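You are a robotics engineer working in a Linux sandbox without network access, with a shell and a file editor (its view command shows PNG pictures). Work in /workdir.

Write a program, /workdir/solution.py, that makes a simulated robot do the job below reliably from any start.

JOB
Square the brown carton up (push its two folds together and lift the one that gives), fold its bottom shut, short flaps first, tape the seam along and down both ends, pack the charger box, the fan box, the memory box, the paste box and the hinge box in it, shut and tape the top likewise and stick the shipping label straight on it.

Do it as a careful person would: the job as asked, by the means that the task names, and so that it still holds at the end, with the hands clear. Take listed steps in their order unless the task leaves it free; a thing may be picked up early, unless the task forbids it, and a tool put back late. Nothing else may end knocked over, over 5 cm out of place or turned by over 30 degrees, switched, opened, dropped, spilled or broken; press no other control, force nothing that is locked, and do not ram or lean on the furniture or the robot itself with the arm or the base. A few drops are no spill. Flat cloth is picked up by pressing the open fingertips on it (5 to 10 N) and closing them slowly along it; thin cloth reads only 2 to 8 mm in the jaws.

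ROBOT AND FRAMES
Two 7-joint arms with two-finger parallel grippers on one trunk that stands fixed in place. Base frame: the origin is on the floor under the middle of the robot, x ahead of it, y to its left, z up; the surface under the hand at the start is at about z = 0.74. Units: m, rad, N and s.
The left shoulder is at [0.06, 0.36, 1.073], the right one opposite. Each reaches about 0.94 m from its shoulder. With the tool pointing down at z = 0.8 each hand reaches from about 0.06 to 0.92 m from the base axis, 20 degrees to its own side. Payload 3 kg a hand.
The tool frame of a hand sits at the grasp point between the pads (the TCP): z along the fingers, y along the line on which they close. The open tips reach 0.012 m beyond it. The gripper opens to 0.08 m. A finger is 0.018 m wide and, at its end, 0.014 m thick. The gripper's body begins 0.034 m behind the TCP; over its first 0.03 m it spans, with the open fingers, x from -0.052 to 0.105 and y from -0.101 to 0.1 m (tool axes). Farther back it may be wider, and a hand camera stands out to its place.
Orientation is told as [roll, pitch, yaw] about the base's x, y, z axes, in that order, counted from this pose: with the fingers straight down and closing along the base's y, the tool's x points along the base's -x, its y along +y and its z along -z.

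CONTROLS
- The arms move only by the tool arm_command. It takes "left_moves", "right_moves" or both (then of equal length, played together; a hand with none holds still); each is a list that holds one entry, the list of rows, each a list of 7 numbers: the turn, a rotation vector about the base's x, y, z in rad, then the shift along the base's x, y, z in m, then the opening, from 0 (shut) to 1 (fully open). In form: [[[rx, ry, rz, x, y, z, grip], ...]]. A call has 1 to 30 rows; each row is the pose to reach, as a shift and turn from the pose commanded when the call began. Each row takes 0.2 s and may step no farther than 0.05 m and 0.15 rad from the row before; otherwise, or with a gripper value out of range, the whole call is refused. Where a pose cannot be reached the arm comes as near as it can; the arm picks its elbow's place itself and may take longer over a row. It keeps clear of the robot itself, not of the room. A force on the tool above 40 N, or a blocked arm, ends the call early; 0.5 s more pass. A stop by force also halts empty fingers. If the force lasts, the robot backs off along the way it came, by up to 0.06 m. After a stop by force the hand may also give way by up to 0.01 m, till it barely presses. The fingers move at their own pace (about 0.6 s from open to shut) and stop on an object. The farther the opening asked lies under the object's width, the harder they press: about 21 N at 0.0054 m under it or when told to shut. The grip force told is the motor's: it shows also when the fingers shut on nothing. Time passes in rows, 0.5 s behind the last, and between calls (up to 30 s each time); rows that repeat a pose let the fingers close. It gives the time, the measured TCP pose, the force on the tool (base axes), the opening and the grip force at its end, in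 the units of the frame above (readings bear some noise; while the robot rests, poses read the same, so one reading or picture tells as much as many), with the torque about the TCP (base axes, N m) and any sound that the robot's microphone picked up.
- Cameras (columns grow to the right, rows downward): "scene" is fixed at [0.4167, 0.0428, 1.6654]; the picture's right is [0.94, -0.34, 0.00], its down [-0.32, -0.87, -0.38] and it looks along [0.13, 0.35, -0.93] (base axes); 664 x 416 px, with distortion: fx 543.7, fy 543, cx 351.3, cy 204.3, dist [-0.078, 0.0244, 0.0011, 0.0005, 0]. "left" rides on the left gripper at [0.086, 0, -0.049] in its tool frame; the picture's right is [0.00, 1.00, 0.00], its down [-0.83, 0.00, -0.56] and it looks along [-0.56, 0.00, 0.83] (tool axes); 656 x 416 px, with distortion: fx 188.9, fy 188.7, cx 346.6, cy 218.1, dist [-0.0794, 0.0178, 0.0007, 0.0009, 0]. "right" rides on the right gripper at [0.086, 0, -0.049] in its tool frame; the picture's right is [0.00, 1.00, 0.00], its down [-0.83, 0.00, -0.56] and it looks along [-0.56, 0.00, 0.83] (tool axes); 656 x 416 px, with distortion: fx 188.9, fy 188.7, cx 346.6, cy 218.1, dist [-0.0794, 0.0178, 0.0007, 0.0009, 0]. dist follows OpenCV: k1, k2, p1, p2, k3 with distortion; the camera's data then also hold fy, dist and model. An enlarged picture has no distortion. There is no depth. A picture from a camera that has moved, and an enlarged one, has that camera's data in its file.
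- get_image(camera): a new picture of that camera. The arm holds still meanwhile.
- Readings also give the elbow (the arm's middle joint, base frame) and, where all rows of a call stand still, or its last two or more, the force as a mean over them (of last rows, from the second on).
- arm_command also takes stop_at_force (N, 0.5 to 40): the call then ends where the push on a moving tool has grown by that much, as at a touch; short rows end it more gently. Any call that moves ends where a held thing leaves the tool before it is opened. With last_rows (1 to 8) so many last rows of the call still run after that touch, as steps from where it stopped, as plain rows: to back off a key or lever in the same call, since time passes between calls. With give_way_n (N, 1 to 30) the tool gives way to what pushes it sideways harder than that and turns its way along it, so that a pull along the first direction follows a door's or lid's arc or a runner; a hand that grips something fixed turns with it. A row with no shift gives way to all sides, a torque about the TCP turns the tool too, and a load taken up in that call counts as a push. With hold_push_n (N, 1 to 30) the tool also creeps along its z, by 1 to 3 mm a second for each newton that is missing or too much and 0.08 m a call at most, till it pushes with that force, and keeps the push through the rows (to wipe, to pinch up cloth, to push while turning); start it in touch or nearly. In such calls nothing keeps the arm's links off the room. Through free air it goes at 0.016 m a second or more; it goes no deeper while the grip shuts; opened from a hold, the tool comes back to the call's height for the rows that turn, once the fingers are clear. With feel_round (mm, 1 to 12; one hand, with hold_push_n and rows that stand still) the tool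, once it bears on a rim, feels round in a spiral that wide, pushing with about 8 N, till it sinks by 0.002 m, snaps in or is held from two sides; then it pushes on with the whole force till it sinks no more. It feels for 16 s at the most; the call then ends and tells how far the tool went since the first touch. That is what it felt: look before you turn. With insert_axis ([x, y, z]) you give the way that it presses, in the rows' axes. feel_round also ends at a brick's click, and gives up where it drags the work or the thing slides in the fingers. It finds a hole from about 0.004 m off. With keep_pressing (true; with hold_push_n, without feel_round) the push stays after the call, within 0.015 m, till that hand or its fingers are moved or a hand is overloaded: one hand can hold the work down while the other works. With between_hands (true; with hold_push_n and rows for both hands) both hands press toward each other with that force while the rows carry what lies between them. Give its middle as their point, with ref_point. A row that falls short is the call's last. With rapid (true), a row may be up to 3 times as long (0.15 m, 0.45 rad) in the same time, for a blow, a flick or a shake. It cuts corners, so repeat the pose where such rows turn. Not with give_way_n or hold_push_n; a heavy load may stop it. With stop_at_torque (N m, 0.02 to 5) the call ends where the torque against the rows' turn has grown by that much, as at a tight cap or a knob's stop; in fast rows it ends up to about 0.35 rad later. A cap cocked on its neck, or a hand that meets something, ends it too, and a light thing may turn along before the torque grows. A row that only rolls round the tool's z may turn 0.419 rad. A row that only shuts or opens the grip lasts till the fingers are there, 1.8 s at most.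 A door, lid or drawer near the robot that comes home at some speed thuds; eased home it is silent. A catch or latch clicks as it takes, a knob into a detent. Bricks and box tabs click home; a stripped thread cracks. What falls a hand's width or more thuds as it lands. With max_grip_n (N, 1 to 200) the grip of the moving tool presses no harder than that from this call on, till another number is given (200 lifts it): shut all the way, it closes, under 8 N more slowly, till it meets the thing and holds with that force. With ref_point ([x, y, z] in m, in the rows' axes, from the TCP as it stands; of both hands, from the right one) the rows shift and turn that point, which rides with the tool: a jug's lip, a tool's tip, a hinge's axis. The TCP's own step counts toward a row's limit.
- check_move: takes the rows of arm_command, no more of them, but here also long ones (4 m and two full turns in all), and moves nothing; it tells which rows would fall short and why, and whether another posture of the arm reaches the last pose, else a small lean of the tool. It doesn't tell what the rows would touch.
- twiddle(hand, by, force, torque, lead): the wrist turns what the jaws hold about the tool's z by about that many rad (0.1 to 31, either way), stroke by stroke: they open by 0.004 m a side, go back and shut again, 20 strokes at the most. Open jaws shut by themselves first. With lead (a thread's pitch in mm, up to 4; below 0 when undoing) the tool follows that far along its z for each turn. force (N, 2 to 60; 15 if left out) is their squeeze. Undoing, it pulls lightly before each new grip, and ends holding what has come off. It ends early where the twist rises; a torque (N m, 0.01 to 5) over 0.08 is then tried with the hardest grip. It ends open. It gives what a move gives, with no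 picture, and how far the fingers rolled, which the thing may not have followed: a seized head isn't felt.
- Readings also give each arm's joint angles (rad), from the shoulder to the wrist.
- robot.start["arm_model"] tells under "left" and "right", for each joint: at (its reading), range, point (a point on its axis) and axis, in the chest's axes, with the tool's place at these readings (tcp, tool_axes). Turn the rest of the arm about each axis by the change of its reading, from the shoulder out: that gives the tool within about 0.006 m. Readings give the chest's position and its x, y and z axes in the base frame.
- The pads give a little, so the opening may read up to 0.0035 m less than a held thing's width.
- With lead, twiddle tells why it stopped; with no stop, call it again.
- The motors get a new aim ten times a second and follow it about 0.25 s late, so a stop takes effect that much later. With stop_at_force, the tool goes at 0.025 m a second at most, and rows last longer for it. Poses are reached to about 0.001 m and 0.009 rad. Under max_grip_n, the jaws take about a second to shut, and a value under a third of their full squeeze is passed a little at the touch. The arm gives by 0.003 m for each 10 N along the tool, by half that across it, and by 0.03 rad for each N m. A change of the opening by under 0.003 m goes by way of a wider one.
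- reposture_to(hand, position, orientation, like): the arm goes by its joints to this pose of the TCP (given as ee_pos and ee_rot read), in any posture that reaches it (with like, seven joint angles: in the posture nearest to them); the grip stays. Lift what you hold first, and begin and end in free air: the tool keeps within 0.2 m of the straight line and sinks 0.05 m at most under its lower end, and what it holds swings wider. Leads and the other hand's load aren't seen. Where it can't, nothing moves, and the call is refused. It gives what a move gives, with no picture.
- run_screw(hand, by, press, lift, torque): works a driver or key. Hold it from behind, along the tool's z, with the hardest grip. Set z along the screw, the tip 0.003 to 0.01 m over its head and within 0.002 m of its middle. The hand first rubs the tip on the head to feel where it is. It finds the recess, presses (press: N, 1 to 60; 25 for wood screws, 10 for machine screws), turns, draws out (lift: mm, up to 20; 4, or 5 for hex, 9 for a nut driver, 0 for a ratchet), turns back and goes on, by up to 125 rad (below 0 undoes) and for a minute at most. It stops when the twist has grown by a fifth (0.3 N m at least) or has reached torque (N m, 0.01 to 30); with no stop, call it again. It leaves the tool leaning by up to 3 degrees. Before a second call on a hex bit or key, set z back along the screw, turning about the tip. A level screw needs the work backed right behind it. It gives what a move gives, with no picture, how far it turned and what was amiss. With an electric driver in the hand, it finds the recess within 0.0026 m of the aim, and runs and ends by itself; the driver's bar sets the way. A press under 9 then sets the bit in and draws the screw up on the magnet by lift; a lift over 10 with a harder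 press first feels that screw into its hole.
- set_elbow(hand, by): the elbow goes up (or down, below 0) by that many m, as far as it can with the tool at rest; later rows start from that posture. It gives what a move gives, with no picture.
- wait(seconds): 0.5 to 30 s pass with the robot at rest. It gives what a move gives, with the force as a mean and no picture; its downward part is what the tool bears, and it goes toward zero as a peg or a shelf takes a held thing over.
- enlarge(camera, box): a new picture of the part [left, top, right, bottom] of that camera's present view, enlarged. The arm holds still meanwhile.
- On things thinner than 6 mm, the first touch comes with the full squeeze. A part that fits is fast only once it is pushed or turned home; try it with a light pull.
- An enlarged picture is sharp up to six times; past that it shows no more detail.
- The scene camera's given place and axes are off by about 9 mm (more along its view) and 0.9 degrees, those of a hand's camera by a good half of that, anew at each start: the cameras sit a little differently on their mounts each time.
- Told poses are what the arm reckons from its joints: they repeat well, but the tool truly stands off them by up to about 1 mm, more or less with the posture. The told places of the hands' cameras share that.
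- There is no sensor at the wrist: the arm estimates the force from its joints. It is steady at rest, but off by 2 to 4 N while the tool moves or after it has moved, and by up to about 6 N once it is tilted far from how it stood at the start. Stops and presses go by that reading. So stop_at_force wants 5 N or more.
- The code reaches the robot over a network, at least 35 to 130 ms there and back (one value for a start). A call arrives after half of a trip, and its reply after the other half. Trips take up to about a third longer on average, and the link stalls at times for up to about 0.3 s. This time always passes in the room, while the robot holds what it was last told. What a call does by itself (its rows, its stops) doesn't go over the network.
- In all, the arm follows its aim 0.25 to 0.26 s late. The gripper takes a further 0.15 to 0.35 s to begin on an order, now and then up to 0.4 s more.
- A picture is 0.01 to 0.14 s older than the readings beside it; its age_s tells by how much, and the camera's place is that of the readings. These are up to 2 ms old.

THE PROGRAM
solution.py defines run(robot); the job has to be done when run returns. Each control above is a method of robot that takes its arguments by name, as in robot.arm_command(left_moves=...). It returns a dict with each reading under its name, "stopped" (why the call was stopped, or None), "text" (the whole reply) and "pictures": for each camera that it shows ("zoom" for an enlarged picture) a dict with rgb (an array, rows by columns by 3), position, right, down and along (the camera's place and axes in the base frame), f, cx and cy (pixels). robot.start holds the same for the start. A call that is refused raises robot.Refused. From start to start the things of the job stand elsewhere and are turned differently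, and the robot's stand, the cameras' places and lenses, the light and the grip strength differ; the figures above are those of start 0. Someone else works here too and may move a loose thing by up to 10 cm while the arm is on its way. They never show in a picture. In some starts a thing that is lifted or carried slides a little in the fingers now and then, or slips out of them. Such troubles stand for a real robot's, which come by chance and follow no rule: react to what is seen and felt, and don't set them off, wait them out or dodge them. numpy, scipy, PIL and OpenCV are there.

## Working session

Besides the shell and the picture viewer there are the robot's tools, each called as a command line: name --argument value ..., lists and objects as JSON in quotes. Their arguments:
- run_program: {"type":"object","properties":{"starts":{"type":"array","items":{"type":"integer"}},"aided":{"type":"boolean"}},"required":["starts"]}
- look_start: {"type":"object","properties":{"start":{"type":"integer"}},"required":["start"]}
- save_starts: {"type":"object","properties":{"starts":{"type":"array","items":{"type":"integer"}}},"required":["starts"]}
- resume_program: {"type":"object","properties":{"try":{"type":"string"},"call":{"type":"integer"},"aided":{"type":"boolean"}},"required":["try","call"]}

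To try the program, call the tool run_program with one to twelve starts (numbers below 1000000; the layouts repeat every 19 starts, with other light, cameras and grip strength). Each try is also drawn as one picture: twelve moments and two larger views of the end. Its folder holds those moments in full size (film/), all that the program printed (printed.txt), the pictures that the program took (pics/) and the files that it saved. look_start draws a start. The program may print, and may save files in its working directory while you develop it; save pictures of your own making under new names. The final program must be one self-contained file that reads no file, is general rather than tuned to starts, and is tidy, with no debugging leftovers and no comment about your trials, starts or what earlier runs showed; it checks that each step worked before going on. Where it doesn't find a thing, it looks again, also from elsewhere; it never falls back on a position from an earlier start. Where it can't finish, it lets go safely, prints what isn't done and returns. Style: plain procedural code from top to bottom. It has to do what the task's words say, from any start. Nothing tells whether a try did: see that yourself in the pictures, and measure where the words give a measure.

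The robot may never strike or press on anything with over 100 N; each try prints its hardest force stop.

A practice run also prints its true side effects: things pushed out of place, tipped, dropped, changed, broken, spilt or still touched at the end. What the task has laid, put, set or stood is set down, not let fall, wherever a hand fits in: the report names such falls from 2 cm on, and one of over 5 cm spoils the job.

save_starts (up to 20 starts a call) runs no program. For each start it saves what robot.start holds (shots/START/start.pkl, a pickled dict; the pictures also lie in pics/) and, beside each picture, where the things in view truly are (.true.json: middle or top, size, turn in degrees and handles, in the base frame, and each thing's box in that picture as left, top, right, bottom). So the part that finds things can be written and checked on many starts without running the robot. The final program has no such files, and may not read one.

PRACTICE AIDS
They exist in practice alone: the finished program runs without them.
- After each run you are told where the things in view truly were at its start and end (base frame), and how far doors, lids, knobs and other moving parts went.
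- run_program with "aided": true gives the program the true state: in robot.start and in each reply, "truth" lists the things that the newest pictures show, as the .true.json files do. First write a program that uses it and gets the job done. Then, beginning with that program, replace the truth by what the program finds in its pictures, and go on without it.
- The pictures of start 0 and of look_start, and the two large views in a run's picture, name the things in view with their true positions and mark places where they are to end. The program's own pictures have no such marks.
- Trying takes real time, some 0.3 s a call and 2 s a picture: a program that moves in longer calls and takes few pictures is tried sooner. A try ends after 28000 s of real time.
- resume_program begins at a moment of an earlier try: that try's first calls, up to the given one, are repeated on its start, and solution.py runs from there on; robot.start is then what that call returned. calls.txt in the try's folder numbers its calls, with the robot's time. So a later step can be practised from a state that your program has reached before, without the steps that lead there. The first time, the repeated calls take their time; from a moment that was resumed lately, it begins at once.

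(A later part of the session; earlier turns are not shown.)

View /workdir/runs/055_start33/film.png

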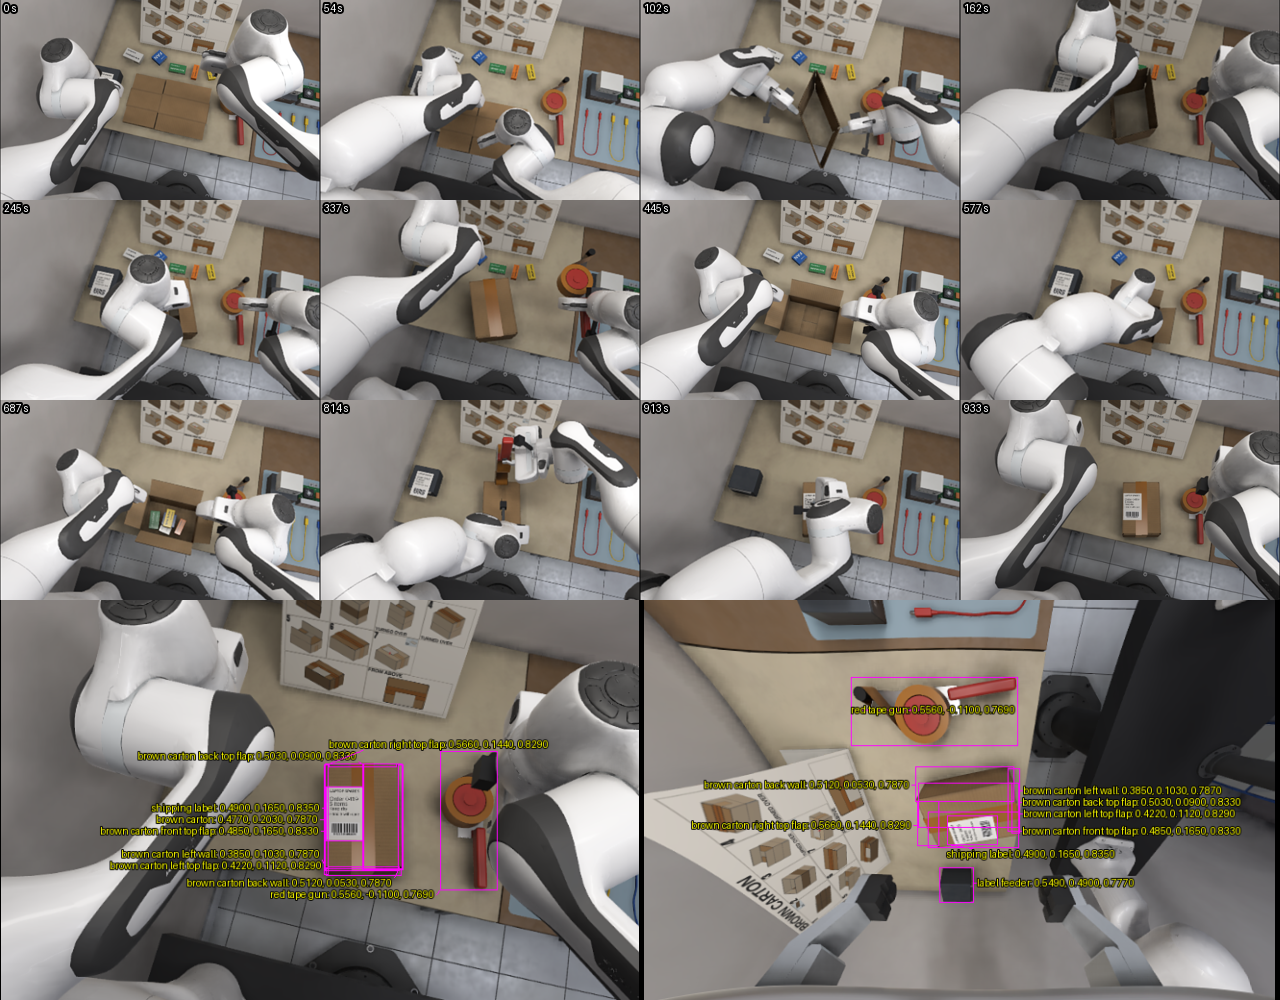

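run_program --starts '[38,39,40,42,43,45,31,44]' --aided true

```text
start 38: the program ran to its end; ended at 1014 s after 464 calls; force stops 4, the hardest at 40 N; side effects: none; picture: runs/056_start38/film.png
truly, at the start (base frame, m): charger box middle [0.693, 0.482, 0.755], turned -118.0 degrees; brown carton inside top [0.461, 0.328, 0.818], turned -86.0 degrees; fan box middle [0.666, 0.35, 0.751], turned -119.0 degrees; memory box middle [0.695, 0.254, 0.749], turned -87.0 degrees; paste box middle [0.771, 0.342, 0.752], turned 101.0 degrees; hinge box middle [0.692, 0.128, 0.752], turned -57.0 degrees; shipping label middle [0.421, 0.53, 0.815], turned -75.0 degrees; label feeder middle [0.446, 0.537, 0.777], turned -75.0 degrees; brown carton left bottom flap middle [0.418, 0.361, 0.748], turned to 0.0 degrees (shut 90.0, open 0.0); brown carton back bottom flap middle [0.426, 0.176, 0.751], turned to 0.0 degrees (shut 90.0, open 0.0); brown carton front bottom flap middle [0.417, 0.325, 0.742], turned to 0.0 degrees (shut 90.0, open 0.0); brown carton left wall middle [0.498, 0.366, 0.748], turned to 2.0 degrees (shut 90.0, open 0.0); red tape gun middle [0.552, -0.061, 0.769], turned 10.0 degrees; brown carton back wall middle [0.51, 0.181, 0.751], turned to 178.0 degrees (shut 90.0, open 0.0); brown carton left top flap middle [0.578, 0.371, 0.748], turned to 0.0 degrees (shut 90.0, open 0.0); brown carton back top flap middle [0.594, 0.187, 0.751], turned to 0.0 degrees (shut 90.0, open 0.0)
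truly, at the end (base frame, m): brown carton middle [0.473, 0.246, 0.787], turned 12.0 degrees; shipping label middle [0.483, 0.208, 0.835], turned -78.0 degrees; brown carton back top flap middle [0.498, 0.133, 0.833], turned to 90.3 degrees (shut 90.0, open 0.0); brown carton left top flap middle [0.417, 0.155, 0.829], turned to 90.0 degrees (shut 90.0, open 0.0); brown carton front top flap middle [0.481, 0.208, 0.833], turned to 90.3 degrees (shut 90.0, open 0.0); brown carton back wall middle [0.506, 0.095, 0.787], turned to 90.1 degrees (shut 90.0, open 0.0); brown carton right top flap middle [0.561, 0.186, 0.829], turned to 90.0 degrees (shut 90.0, open 0.0); red tape gun middle [0.552, -0.064, 0.769], turned 12.0 degrees; label feeder middle [0.446, 0.537, 0.777], turned -75.0 degrees; brown carton left wall middle [0.38, 0.147, 0.787], turned to 89.9 degrees (shut 90.0, open 0.0); brown carton right wall middle [0.599, 0.194, 0.787], turned to 89.9 degrees (shut 90.0, open 0.0)
truly, parts that move: brown carton left bottom flap turns from 90 (shut) to 0 (open) degrees: 0 at the start, 0 to 147 on the way, 89.7 at the end; brown carton back bottom flap turns from 90 (shut) to 0 (open) degrees: 0 at the start, -0.4 to 90.3 on the way, 90 at the end; brown carton front bottom flap turns from 90 (shut) to 0 (open) degrees: 0 at the start, -0.2 to 90.3 on the way, 90 at the end; brown carton left wall turns from 90 (shut) to 0 (open) degrees: 2 at the start, 2 to 135 on the way, 89.9 at the end; brown carton back wall turns from 90 (shut) to 0 (open) degrees: 178 at the start, 45 to 178 on the way, 90.1 at the end; brown carton left top flap turns from 90 (shut) to 0 (open) degrees: 0 at the start, -89.3 to 138.8 on the way, 90 at the end; brown carton back top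 flap turns from 90 (shut) to 0 (open) degrees: 0 at the start, -79.4 to 90.3 on the way, 90.3 at the end; brown carton front top flap turns from 90 (shut) to 0 (open) degrees: 0 at the start, -81.6 to 90.3 on the way, 90.3 at the end
Trouble in turning the carton over: stopped in row 9 (right hand): the force on the tool passed its limit at 40 N (the readings are from after the stop); the commanded pose is now the measured one.
Trouble in turning the carton over: stopped in row 9 (right hand): the force on the tool passed its limit at 40 N (the readings are from after the stop); the commanded pose is now the measured one.
Trouble in turning the carton over: stopped in row 9 (right hand): the force on the tool passed its limit at 40 N (the readings are from after the stop); the commanded pose is now the measured one.
Trouble in turning the carton over: stopped in row 9 (right hand): the force on the tool passed its limit at 40 N (the readings are from after the stop); the commanded pose is now the measured one.
The carton is packed, taped and labelled.

start 39: the program ran to its end; ended at 949 s after 421 calls; force stops 0; side effects: none; picture: runs/056_start39/film.png
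truly, at the start (base frame, m): brown carton middle [0.513, 0.215, 0.742], turned -90.0 degrees; charger box middle [0.722, 0.395, 0.755], turned 29.0 degrees; brown carton inside top [0.473, 0.215, 0.818], turned -90.0 degrees; fan box middle [0.698, 0.235, 0.751], turned -88.0 degrees; memory box middle [0.698, 0.135, 0.749], turned -89.0 degrees; paste box middle [0.659, 0.029, 0.752], turned -92.0 degrees; hinge box middle [0.731, -0.008, 0.752], turned -15.0 degrees; shipping label middle [0.523, 0.44, 0.815], turned -90.0 degrees; brown carton back wall middle [0.513, 0.065, 0.751], turned to 178.0 degrees (shut 90.0, open 0.0); brown carton back bottom flap middle [0.429, 0.065, 0.751], turned to 0.0 degrees (shut 90.0, open 0.0); brown carton back top flap middle [0.597, 0.065, 0.751], turned to 0.0 degrees (shut 90.0, open 0.0); label feeder middle [0.549, 0.44, 0.777], turned -90.0 degrees; red tape gun middle [0.552, -0.161, 0.769], turned 10.0 degrees; brown carton front bottom flap middle [0.429, 0.215, 0.742], turned to 0.0 degrees (shut 90.0, open 0.0); brown carton left bottom flap middle [0.433, 0.25, 0.748], turned to 0.0 degrees (shut 90.0, open 0.0); brown carton left wall middle [0.513, 0.25, 0.748], turned to 2.0 degrees (shut 90.0, open 0.0)
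truly, at the end (base frame, m): brown carton middle [0.482, 0.194, 0.787], turned 12.0 degrees; shipping label middle [0.493, 0.156, 0.835], turned -78.0 degrees; brown carton front top flap middle [0.49, 0.157, 0.833], turned to 90.3 degrees (shut 90.0, open 0.0); brown carton back top flap middle [0.507, 0.081, 0.833], turned to 90.3 degrees (shut 90.0, open 0.0); brown carton right top flap middle [0.571, 0.134, 0.829], turned to 90.0 degrees (shut 90.0, open 0.0); brown carton left top flap middle [0.426, 0.104, 0.829], turned to 90.0 degrees (shut 90.0, open 0.0); brown carton back wall middle [0.515, 0.044, 0.787], turned to 90.6 degrees (shut 90.0, open 0.0); red tape gun middle [0.557, -0.161, 0.769], turned 8.0 degrees; label feeder middle [0.549, 0.44, 0.777], turned -90.0 degrees; brown carton right wall middle [0.608, 0.142, 0.787], turned to 89.4 degrees (shut 90.0, open 0.0); brown carton left wall middle [0.389, 0.096, 0.787], turned to 89.4 degrees (shut 90.0, open 0.0)
truly, parts that move: brown carton back wall turns from 90 (shut) to 0 (open) degrees: 178 at the start, 45 to 178 on the way, 90.6 at the end; brown carton back bottom flap turns from 90 (shut) to 0 (open) degrees: 0 at the start, -0.4 to 90.4 on the way, 90 at the end; brown carton back top flap turns from 90 (shut) to 0 (open) degrees: 0 at the start, -81 to 90.3 on the way, 90.3 at the end; brown carton front bottom flap turns from 90 (shut) to 0 (open) degrees: 0 at the start, -0.1 to 90.4 on the way, 90 at the end; brown carton left bottom flap turns from 90 (shut) to 0 (open) degrees: 0 at the start, 0 to 142.4 on the way, 89.7 at the end; brown carton left wall turns from 90 (shut) to 0 (open) degrees: 2 at the start, 2 to 135 on the way, 89.4 at the end; brown carton left top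 flap turns from 90 (shut) to 0 (open) degrees: 0 at the start, -90.1 to 139 on the way, 90 at the end; brown carton front top flap turns from 90 (shut) to 0 (open) degrees: 0 at the start, -80.8 to 90.3 on the way, 90.3 at the end
Trouble in taping the top: the tape does not hold the flaps.
The carton is packed, taped and labelled.

start 40: the program ran to its end; ended at 614 s after 297 calls; force stops 0; side effects: none; picture: runs/056_start40/film.png
truly, at the start (base frame, m): brown carton middle [0.536, 0.194, 0.742], turned -106.0 degrees; charger box middle [0.722, 0.459, 0.755], turned 0.0 degrees; brown carton inside top [0.498, 0.205, 0.818], turned -106.0 degrees; fan box middle [0.756, 0.162, 0.751], turned -39.0 degrees; memory box middle [0.677, 0.376, 0.749], turned 98.0 degrees; paste box middle [0.765, 0.035, 0.752], turned -91.0 degrees; hinge box middle [0.678, -0.002, 0.752], turned -13.0 degrees; shipping label middle [0.486, 0.436, 0.815], turned -115.0 degrees; yellow lead middle [0.469, -0.466, 0.743]; yellow plug middle [0.58, -0.497, 0.746], turned -90.0 degrees; blue plug middle [0.578, -0.559, 0.744], turned -90.0 degrees; yellow plug middle [0.58, -0.435, 0.746], turned -90.0 degrees; label feeder middle [0.51, 0.425, 0.777], turned -115.0 degrees; red lead middle [0.469, -0.342, 0.743]; red plug middle [0.578, -0.373, 0.745], turned -90.0 degrees; red plug middle [0.578, -0.311, 0.745], turned -90.0 degrees
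truly, at the end (base frame, m): brown carton middle [0.357, 0.107, 0.787], turned 89.0 degrees; charger box middle [0.639, 0.5, 0.755], turned -4.0 degrees; brown carton inside top [0.434, 0.106, 0.748], turned 89.0 degrees; fan box middle [0.756, 0.162, 0.751], turned -39.0 degrees; memory box middle [0.426, 0.176, 0.756], turned -173.0 degrees; paste box middle [0.424, 0.063, 0.759], turned 0.0 degrees; hinge box middle [0.678, -0.002, 0.752], turned -13.0 degrees; shipping label middle [0.486, 0.436, 0.815], turned -115.0 degrees; brown carton right top flap middle [0.436, 0.247, 0.855], turned to -47.8 degrees (shut 90.0, open 0.0); brown carton left top flap middle [0.433, -0.033, 0.855], turned to -47.7 degrees (shut 90.0, open 0.0); brown carton back top flap middle [0.537, 0.107, 0.861], turned to -42.2 degrees (shut 90.0, open 0.0); brown carton right wall middle [0.436, 0.219, 0.787], turned to 89.1 degrees (shut 90.0, open 0.0); brown carton left wall middle [0.433, -0.005, 0.787], turned to 89.1 degrees (shut 90.0, open 0.0); brown carton front top flap middle [0.332, 0.107, 0.861], turned to -42.0 degrees (shut 90.0, open 0.0); label feeder middle [0.51, 0.425, 0.777], turned -115.0 degrees; red tape gun middle [0.552, -0.161, 0.769], turned 10.0 degrees
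truly, parts that move: brown carton left bottom flap turns from 90 (shut) to 0 (open) degrees: 0 at the start, 0 to 146.4 on the way, 89.9 at the end; brown carton left wall turns from 90 (shut) to 0 (open) degrees: 2 at the start, 2 to 135 on the way, 89.1 at the end; brown carton back bottom flap turns from 90 (shut) to 0 (open) degrees: 0 at the start, -0.4 to 90.3 on the way, 90.1 at the end; brown carton front bottom flap turns from 90 (shut) to 0 (open) degrees: 0 at the start, -0.2 to 90.3 on the way, 90.2 at the end; brown carton right bottom flap turns from 90 (shut) to 0 (open) degrees: -0 at the start, -0 to 148.7 on the way, 89.9 at the end; brown carton back wall turns from 90 (shut) to 0 (open) degrees: 178 at the start, 45 to 178 on the way, 90.9 at the end; brown carton right wall turns from 90 (shut) to 0 (open) degrees: 2 at the start, 2 to 135 on the way, 89.1 at the end; brown carton back top flap turns from 90 (shut) to 0 (open) degrees: 0 at the start, -81.1 to 1.6 on the way, -42.2 at the end
Trouble in packing the charger box: no hand reaches the charger box.
Trouble in packing the charger box: no hand reaches the charger box.
Trouble in packing the charger box: no hand reaches the charger box.
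Trouble in packing the charger box: no hand reaches the charger box.
Trouble in packing the charger box: no hand reaches the charger box.
Trouble in packing the charger box: no hand reaches the charger box.
Not done: packing the charger box, packing the fan box, packing the hinge box, folding the top, taping the top, sticking the label on, pressing the label down.

start 42: the program ran to its end; ended at 961 s after 417 calls; force stops 0; side effects: none; picture: runs/056_start42/film.png
truly, at the start (base frame, m): charger box middle [0.719, 0.427, 0.755], turned -117.0 degrees; brown carton inside top [0.523, 0.215, 0.818], turned -90.0 degrees; fan box middle [0.748, 0.235, 0.751], turned -88.0 degrees; memory box middle [0.798, 0.144, 0.749], turned 82.0 degrees; paste box middle [0.777, 0.043, 0.752], turned -27.0 degrees; hinge box middle [0.733, 0.304, 0.752], turned 160.0 degrees; shipping label middle [0.573, 0.44, 0.815], turned -90.0 degrees; red tape gun middle [0.602, -0.161, 0.769], turned 10.0 degrees; brown carton right wall middle [0.563, 0.03, 0.744], turned to 2.0 degrees (shut 90.0, open 0.0); brown carton back wall middle [0.563, 0.065, 0.751], turned to 178.0 degrees (shut 90.0, open 0.0); brown carton right top flap middle [0.643, 0.03, 0.744], turned to -0.0 degrees (shut 90.0, open 0.0); brown carton back top flap middle [0.647, 0.065, 0.751], turned to 0.0 degrees (shut 90.0, open 0.0); brown carton right bottom flap middle [0.483, 0.03, 0.744], turned to -0.0 degrees (shut 90.0, open 0.0); brown carton back bottom flap middle [0.479, 0.065, 0.751], turned to 0.0 degrees (shut 90.0, open 0.0); label feeder middle [0.599, 0.44, 0.777], turned -90.0 degrees; brown carton left bottom flap middle [0.483, 0.25, 0.748], turned to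 0.0 degrees (shut 90.0, open 0.0)
truly, at the end (base frame, m): brown carton middle [0.525, 0.152, 0.787], turned 11.0 degrees; shipping label middle [0.535, 0.11, 0.835], turned -79.0 degrees; brown carton back top flap middle [0.549, 0.039, 0.833], turned to 90.3 degrees (shut 90.0, open 0.0); brown carton left top flap middle [0.468, 0.062, 0.829], turned to 90.0 degrees (shut 90.0, open 0.0); brown carton front top flap middle [0.532, 0.114, 0.833], turned to 90.3 degrees (shut 90.0, open 0.0); brown carton back wall middle [0.557, 0.001, 0.787], turned to 90.6 degrees (shut 90.0, open 0.0); brown carton right top flap middle [0.613, 0.091, 0.829], turned to 90.0 degrees (shut 90.0, open 0.0); red tape gun middle [0.606, -0.161, 0.769], turned 10.0 degrees; label feeder middle [0.599, 0.44, 0.777], turned -90.0 degrees; brown carton left wall middle [0.431, 0.054, 0.787], turned to 89.4 degrees (shut 90.0, open 0.0); brown carton right wall middle [0.65, 0.099, 0.787], turned to 89.4 degrees (shut 90.0, open 0.0)
truly, parts that move: brown carton right wall turns from 90 (shut) to 0 (open) degrees: 2 at the start, 2 to 135 on the way, 89.4 at the end; brown carton back wall turns from 90 (shut) to 0 (open) degrees: 178 at the start, 45 to 178 on the way, 90.6 at the end; brown carton right top flap turns from 90 (shut) to 0 (open) degrees: -0 at the start, -90.3 to 146.2 on the way, 90 at the end; brown carton back top flap turns from 90 (shut) to 0 (open) degrees: 0 at the start, -80.3 to 90.3 on the way, 90.3 at the end; brown carton right bottom flap turns from 90 (shut) to 0 (open) degrees: -0 at the start, -0 to 141.3 on the way, 89.7 at the end; brown carton back bottom flap turns from 90 (shut) to 0 (open) degrees: 0 at the start, -0.2 to 90.4 on the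 way, 90 at the end; brown carton left bottom flap turns from 90 (shut) to 0 (open) degrees: 0 at the start, 0 to 153.7 on the way, 89.7 at the end; brown carton front bottom flap turns from 90 (shut) to 0 (open) degrees: 0 at the start, -0.2 to 90.3 on the way, 90 at the end
The carton is packed, taped and labelled.

start 43: the program ran to its end; ended at 376 s after 193 calls; force stops 6, the hardest at 40 N; side effects: none; picture: runs/056_start43/film.png
truly, at the start (base frame, m): brown carton middle [0.365, 0.233, 0.742], turned -77.0 degrees; charger box middle [0.582, 0.419, 0.755], turned 109.0 degrees; brown carton inside top [0.326, 0.224, 0.818], turned -77.0 degrees; fan box middle [0.623, 0.301, 0.751], turned 170.0 degrees; memory box middle [0.551, 0.234, 0.749], turned -85.0 degrees; paste box middle [0.651, 0.159, 0.752], turned 90.0 degrees; hinge box middle [0.64, 0.059, 0.752], turned 50.0 degrees; shipping label middle [0.411, 0.455, 0.815], turned -92.0 degrees; label feeder middle [0.437, 0.454, 0.777], turned -92.0 degrees; brown carton left top flap middle [0.435, 0.284, 0.748], turned to 0.0 degrees (shut 90.0, open 0.0); brown carton back wall middle [0.398, 0.086, 0.751], turned to 178.0 degrees (shut 90.0, open 0.0); brown carton right wall middle [0.405, 0.052, 0.744], turned to 2.0 degrees (shut 90.0, open 0.0); brown carton left wall middle [0.357, 0.267, 0.748], turned to 2.0 degrees (shut 90.0, open 0.0); brown carton front top flap middle [0.446, 0.251, 0.742], turned to 0.0 degrees (shut 90.0, open 0.0); brown carton back top flap middle [0.479, 0.105, 0.751], turned to 0.0 degrees (shut 90.0, open 0.0); brown carton back bottom flap middle [0.316, 0.068, 0.751], turned to 0.0 degrees (shut 90.0, open 0.0)
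truly, at the end (base frame, m): brown carton middle [0.363, 0.239, 0.742], turned -89.0 degrees; charger box middle [0.582, 0.419, 0.755], turned 109.0 degrees; brown carton inside top [0.324, 0.238, 0.818], turned -89.0 degrees; fan box middle [0.623, 0.301, 0.751], turned 170.0 degrees; memory box middle [0.551, 0.234, 0.749], turned -85.0 degrees; paste box middle [0.651, 0.159, 0.752], turned 90.0 degrees; hinge box middle [0.64, 0.059, 0.752], turned 50.0 degrees; shipping label middle [0.411, 0.455, 0.815], turned -92.0 degrees; label feeder middle [0.437, 0.454, 0.777], turned -92.0 degrees; brown carton left wall middle [0.363, 0.274, 0.748], turned to 2.0 degrees (shut 90.0, open 0.0); brown carton left bottom flap middle [0.283, 0.273, 0.748], turned to 0.0 degrees (shut 90.0, open 0.0); brown carton right wall middle [0.365, 0.053, 0.744], turned to 2.0 degrees (shut 90.0, open 0.0); brown carton right bottom flap middle [0.285, 0.053, 0.744], turned to -0.0 degrees (shut 90.0, open 0.0); red tape gun middle [0.452, -0.111, 0.769], turned 10.0 degrees; brown carton back wall middle [0.365, 0.089, 0.751], turned to 178.0 degrees (shut 90.0, open 0.0); brown carton left top flap middle [0.443, 0.274, 0.748], turned to 0.3 degrees (shut 90.0, open 0.0)
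truly, parts that move: brown carton left top flap turns from 90 (shut) to 0 (open) degrees: 0 at the start, 0 to 0.4 on the way, 0.3 at the end; brown carton back wall turns from 90 (shut) to 0 (open) degrees: 178 at the start, 178 to 178 on the way, 178 at the end; brown carton right wall turns from 90 (shut) to 0 (open) degrees: 2 at the start, 2 to 2 on the way, 2 at the end; brown carton left wall turns from 90 (shut) to 0 (open) degrees: 2 at the start, 2 to 2 on the way, 2 at the end; brown carton front top flap turns from 90 (shut) to 0 (open) degrees: 0 at the start, 0 to 0 on the way, 0 at the end; brown carton back top flap turns from 90 (shut) to 0 (open) degrees: 0 at the start, 0 to 0 on the way, 0 at the end; brown carton back bottom flap turns from 90 (shut) to 0 (open) degrees: 0 at the start, 0 to 0 on the way, 0 at the end; brown carton left bottom flap turns from 90 (shut) to 0 (open) degrees: 0 at the start, 0 to 0 on the way, 0 at the end
Trouble in squaring the carton up: stopped in row 10 (left hand): the force on the tool passed its limit at 40 N (the readings are from after the stop); the commanded pose is now the measured one.
Trouble in squaring the carton up: stopped in row 14 (left hand): the force on the tool passed its limit at 40 N (the readings are from after the stop); the commanded pose is now the measured one.
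Trouble in squaring the carton up: stopped in row 10 (left hand): the force on the tool passed its limit at 40 N (the readings are from after the stop); the commanded pose is now the measured one.
Trouble in squaring the carton up: stopped in row 10 (left hand): the force on the tool passed its limit at 40 N (the readings are from after the stop); the commanded pose is now the measured one.
Trouble in squaring the carton up: stopped in row 10 (left hand): the force on the tool passed its limit at 40 N (the readings are from after the stop); the commanded pose is now the measured one.
Trouble in squaring the carton up: stopped in row 16 (left hand): the force on the tool passed its limit at 40 N (the readings are from after the stop); the commanded pose is now the measured one.
Not done: squaring the carton up, folding the bottom, taping the bottom, turning the carton over, packing the memory box, packing the paste box, packing the charger box, packing the fan box, packing the hinge box, folding the top, taping the top, sticking the label on, pressing the label down.

start 45: the program ran to its end; ended at 917 s after 397 calls; force stops 0; side effects: none; picture: runs/056_start45/film.png
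truly, at the start (base frame, m): brown carton middle [0.536, 0.172, 0.742], turned -77.0 degrees; charger box middle [0.628, 0.445, 0.755], turned -50.0 degrees; brown carton inside top [0.497, 0.164, 0.818], turned -77.0 degrees; fan box middle [0.752, 0.233, 0.751], turned -162.0 degrees; memory box middle [0.698, 0.135, 0.749], turned -89.0 degrees; paste box middle [0.765, 0.103, 0.752], turned 90.0 degrees; hinge box middle [0.766, 0.0, 0.752], turned 84.0 degrees; shipping label middle [0.416, 0.42, 0.815], turned -100.0 degrees; brown carton back wall middle [0.569, 0.026, 0.751], turned to 178.0 degrees (shut 90.0, open 0.0); label feeder middle [0.442, 0.415, 0.777], turned -100.0 degrees; brown carton back top flap middle [0.65, 0.044, 0.751], turned to 0.0 degrees (shut 90.0, open 0.0); brown carton right top flap middle [0.654, 0.009, 0.744], turned to -0.0 degrees (shut 90.0, open 0.0); brown carton back bottom flap middle [0.487, 0.008, 0.751], turned to 0.0 degrees (shut 90.0, open 0.0); brown carton right bottom flap middle [0.498, -0.026, 0.744], turned to -0.0 degrees (shut 90.0, open 0.0); red tape gun middle [0.552, -0.161, 0.769], turned 10.0 degrees; brown carton front top flap middle [0.618, 0.19, 0.742], turned to 0.0 degrees (shut 90.0, open 0.0)
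truly, at the end (base frame, m): brown carton middle [0.478, 0.192, 0.787], turned 11.0 degrees; shipping label middle [0.486, 0.151, 0.835], turned -79.0 degrees; brown carton front top flap middle [0.485, 0.155, 0.833], turned to 90.3 degrees (shut 90.0, open 0.0); brown carton back top flap middle [0.501, 0.079, 0.833], turned to 90.2 degrees (shut 90.0, open 0.0); brown carton right top flap middle [0.566, 0.131, 0.829], turned to 90.0 degrees (shut 90.0, open 0.0); brown carton left top flap middle [0.421, 0.102, 0.829], turned to 90.0 degrees (shut 90.0, open 0.0); brown carton back wall middle [0.509, 0.042, 0.787], turned to 90.3 degrees (shut 90.0, open 0.0); label feeder middle [0.442, 0.415, 0.777], turned -100.0 degrees; red tape gun middle [0.558, -0.161, 0.769], turned 10.0 degrees; brown carton left wall middle [0.384, 0.095, 0.787], turned to 89.7 degrees (shut 90.0, open 0.0)
truly, parts that move: brown carton back wall turns from 90 (shut) to 0 (open) degrees: 178 at the start, 45 to 178 on the way, 90.3 at the end; brown carton back top flap turns from 90 (shut) to 0 (open) degrees: 0 at the start, -80.6 to 90.3 on the way, 90.2 at the end; brown carton right top flap turns from 90 (shut) to 0 (open) degrees: -0 at the start, -89.7 to 146.3 on the way, 90 at the end; brown carton back bottom flap turns from 90 (shut) to 0 (open) degrees: 0 at the start, -0.4 to 90.4 on the way, 90 at the end; brown carton right bottom flap turns from 90 (shut) to 0 (open) degrees: -0 at the start, -0 to 153.8 on the way, 89.7 at the end; brown carton front top flap turns from 90 (shut) to 0 (open) degrees: 0 at the start, -80.8 to 90.3 on the way, 90.3 at the end; brown carton left bottom flap turns from 90 (shut) to 0 (open) degrees: 0 at the start, 0 to 140.5 on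 the way, 89.7 at the end; brown carton left wall turns from 90 (shut) to 0 (open) degrees: 2 at the start, 2 to 135 on the way, 89.7 at the end
The carton is packed, taped and labelled.

start 31: the program ran to its end; ended at 928 s after 397 calls; force stops 0; side effects: none; picture: runs/056_start31/film.png
truly, at the start (base frame, m): brown carton middle [0.43, 0.241, 0.742], turned -92.0 degrees; charger box middle [0.645, 0.482, 0.755], turned -15.0 degrees; brown carton inside top [0.39, 0.243, 0.818], turned -92.0 degrees; fan box middle [0.632, 0.368, 0.751], turned -165.0 degrees; memory box middle [0.61, 0.126, 0.749], turned 101.0 degrees; paste box middle [0.637, 0.253, 0.752], turned 35.0 degrees; hinge box middle [0.709, 0.04, 0.752], turned 34.0 degrees; shipping label middle [0.426, 0.458, 0.815], turned -84.0 degrees; brown carton back top flap middle [0.508, 0.088, 0.751], turned to 0.0 degrees (shut 90.0, open 0.0); brown carton back wall middle [0.424, 0.091, 0.751], turned to 178.0 degrees (shut 90.0, open 0.0); label feeder middle [0.452, 0.461, 0.777], turned -84.0 degrees; brown carton back bottom flap middle [0.34, 0.095, 0.751], turned to 0.0 degrees (shut 90.0, open 0.0); red tape gun middle [0.502, -0.111, 0.769], turned 10.0 degrees; brown carton front top flap middle [0.513, 0.238, 0.742], turned to 0.0 degrees (shut 90.0, open 0.0); brown carton left top flap middle [0.511, 0.273, 0.748], turned to 0.0 degrees (shut 90.0, open 0.0); brown carton left bottom flap middle [0.351, 0.279, 0.748], turned to 0.0 degrees (shut 90.0, open 0.0)
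truly, at the end (base frame, m): brown carton middle [0.464, 0.209, 0.787], turned 12.0 degrees; shipping label middle [0.474, 0.169, 0.835], turned -78.0 degrees; brown carton back top flap middle [0.489, 0.097, 0.833], turned to 90.3 degrees (shut 90.0, open 0.0); brown carton left top flap middle [0.408, 0.119, 0.829], turned to 90.0 degrees (shut 90.0, open 0.0); brown carton front top flap middle [0.472, 0.172, 0.833], turned to 90.3 degrees (shut 90.0, open 0.0); brown carton back wall middle [0.497, 0.059, 0.787], turned to 90.6 degrees (shut 90.0, open 0.0); label feeder middle [0.452, 0.461, 0.777], turned -84.0 degrees; brown carton right top flap middle [0.553, 0.15, 0.829], turned to 90.0 degrees (shut 90.0, open 0.0); brown carton left wall middle [0.371, 0.111, 0.787], turned to 89.4 degrees (shut 90.0, open 0.0); red tape gun middle [0.503, -0.112, 0.769], turned 10.0 degrees
truly, parts that move: brown carton back top flap turns from 90 (shut) to 0 (open) degrees: 0 at the start, -81.2 to 90.3 on the way, 90.3 at the end; brown carton back wall turns from 90 (shut) to 0 (open) degrees: 178 at the start, 45 to 178 on the way, 90.6 at the end; brown carton back bottom flap turns from 90 (shut) to 0 (open) degrees: 0 at the start, -0.5 to 90.4 on the way, 90 at the end; brown carton front top flap turns from 90 (shut) to 0 (open) degrees: 0 at the start, -81.4 to 90.3 on the way, 90.3 at the end; brown carton left top flap turns from 90 (shut) to 0 (open) degrees: 0 at the start, -90.3 to 138.9 on the way, 90 at the end; brown carton left bottom flap turns from 90 (shut) to 0 (open) degrees: 0 at the start, 0 to 144.6 on the way, 89.7 at the end; brown carton left wall turns from 90 (shut) to 0 (open) degrees: 2 at the start, 2 to 135 on the way, 89.4 at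 the end; brown carton front bottom flap turns from 90 (shut) to 0 (open) degrees: 0 at the start, -0.4 to 90.3 on the way, 90 at the end
The carton is packed, taped and labelled.

start 44: the program ran to its end; ended at 517 s after 279 calls; force stops 2, the hardest at 49 N; side effects: none; picture: runs/056_start44/film.png
truly, at the start (base frame, m): charger box middle [0.683, 0.391, 0.755], turned 0.0 degrees; brown carton inside top [0.476, 0.176, 0.818], turned -111.0 degrees; fan box middle [0.726, 0.243, 0.751], turned -53.0 degrees; memory box middle [0.694, 0.128, 0.749], turned -86.0 degrees; paste box middle [0.756, 0.124, 0.752], turned -90.0 degrees; hinge box middle [0.661, 0.012, 0.752], turned -23.0 degrees; shipping label middle [0.45, 0.432, 0.815], turned -99.0 degrees; label feeder middle [0.475, 0.428, 0.777], turned -99.0 degrees; brown carton back top flap middle [0.537, -0.008, 0.751], turned to 0.0 degrees (shut 90.0, open 0.0); brown carton right top flap middle [0.521, -0.04, 0.744], turned to -0.0 degrees (shut 90.0, open 0.0); brown carton left bottom flap middle [0.451, 0.223, 0.748], turned to 0.0 degrees (shut 90.0, open 0.0); red tape gun middle [0.552, -0.161, 0.769], turned 10.0 degrees; brown carton back wall middle [0.459, 0.022, 0.751], turned to 178.0 degrees (shut 90.0, open 0.0); brown carton front top flap middle [0.591, 0.131, 0.742], turned to 0.0 degrees (shut 90.0, open 0.0); brown carton right wall middle [0.446, -0.011, 0.744], turned to 2.0 degrees (shut 90.0, open 0.0); brown carton left top flap middle [0.6, 0.166, 0.748], turned to 0.0 degrees (shut 90.0, open 0.0)
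truly, at the end (base frame, m): brown carton middle [0.479, 0.211, 0.861], turned -166.0 degrees; charger box middle [0.683, 0.391, 0.755], turned 0.0 degrees; brown carton inside top [0.498, 0.136, 0.901], turned -166.0 degrees; fan box middle [0.729, 0.246, 0.751], turned -54.0 degrees; memory box middle [0.694, 0.128, 0.749], turned -86.0 degrees; paste box middle [0.756, 0.124, 0.752], turned -90.0 degrees; hinge box middle [0.661, 0.012, 0.752], turned -23.0 degrees; shipping label middle [0.45, 0.432, 0.815], turned -99.0 degrees; brown carton front bottom flap middle [0.486, 0.181, 0.93], turned to 53.2 degrees (shut 90.0, open 0.0); brown carton right bottom flap middle [0.424, 0.117, 0.904], turned to 88.3 degrees (shut 90.0, open 0.0); brown carton right wall middle [0.387, 0.109, 0.861], turned to 88.4 degrees (shut 90.0, open 0.0); brown carton back bottom flap middle [0.505, 0.09, 0.93], turned to 53.2 degrees (shut 90.0, open 0.0); brown carton left bottom flap middle [0.567, 0.154, 0.903], turned to 89.8 degrees (shut 90.0, open 0.0); brown carton front top flap middle [0.479, 0.21, 0.778], turned to 0.4 degrees (shut 90.0, open 0.0); brown carton right top flap middle [0.387, 0.109, 0.782], turned to -0.0 degrees (shut 90.0, open 0.0); brown carton back wall middle [0.512, 0.061, 0.861], turned to 91.6 degrees (shut 90.0, open 0.0)
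truly, parts that move: brown carton back top flap turns from 90 (shut) to 0 (open) degrees: 0 at the start, 0 to 1.9 on the way, 1.7 at the end; brown carton right top flap turns from 90 (shut) to 0 (open) degrees: -0 at the start, -0 to -0 on the way, -0 at the end; brown carton left bottom flap turns from 90 (shut) to 0 (open) degrees: 0 at the start, 0 to 147.9 on the way, 89.8 at the end; brown carton back wall turns from 90 (shut) to 0 (open) degrees: 178 at the start, 45 to 178 on the way, 91.6 at the end; brown carton front top flap turns from 90 (shut) to 0 (open) degrees: 0 at the start, 0 to 1.2 on the way, 0.4 at the end; brown carton right wall turns from 90 (shut) to 0 (open) degrees: 2 at the start, 2 to 135 on the way, 88.4 at the end; brown carton left top flap turns from 90 (shut) to 0 (open) degrees: 0 at the start, 0 to 0.3 on the way, 0.3 at the end; brown carton front bottom flap turns from 90 (shut) to 0 (open) degrees: 0 at the start, -0.4 to 90.3 on the way, 53.2 at the end
Trouble in taping the bottom: stopped in row 4 (right hand): the held thing left the tool; the commanded pose is now the measured one.
Trouble in taping the bottom: an arm finds no way to its next pose.
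The right hand could not get clear: right hand out of reach, approached as far as the arm can row 4 (row 4: the arm would meet the other arm; short by 0.012 m and 0.0 rad)
Trouble in taping the bottom: an arm finds no way to its next pose.
The right hand could not get clear: right hand out of reach, approached as far as the arm can row 3 (row 3: the arm would meet the other arm; short by 0.004 m and 0.0 rad)
Trouble in taping the bottom: an arm finds no way to its next pose.
The right hand could not get clear: right hand out of reach, approached as far as the arm can row 4 (row 4: the arm would meet the other arm; short by 0.019 m and 0.0 rad)
Trouble in taping the bottom: stopped (right hand): the force on the tool passed its limit at 49 N (the readings are from after the stop); the commanded pose is now the measured one.
Trouble in taping the bottom: stopped (right hand): the force on the tool passed its limit at 40 N (the readings are from after the stop); the commanded pose is now the measured one.
Not done: taping the bottom, turning the carton over, packing the memory box, packing the paste box, packing the charger box, packing the fan box, packing the hinge box, folding the top, taping the top, sticking the label on, pressing the label down.
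```

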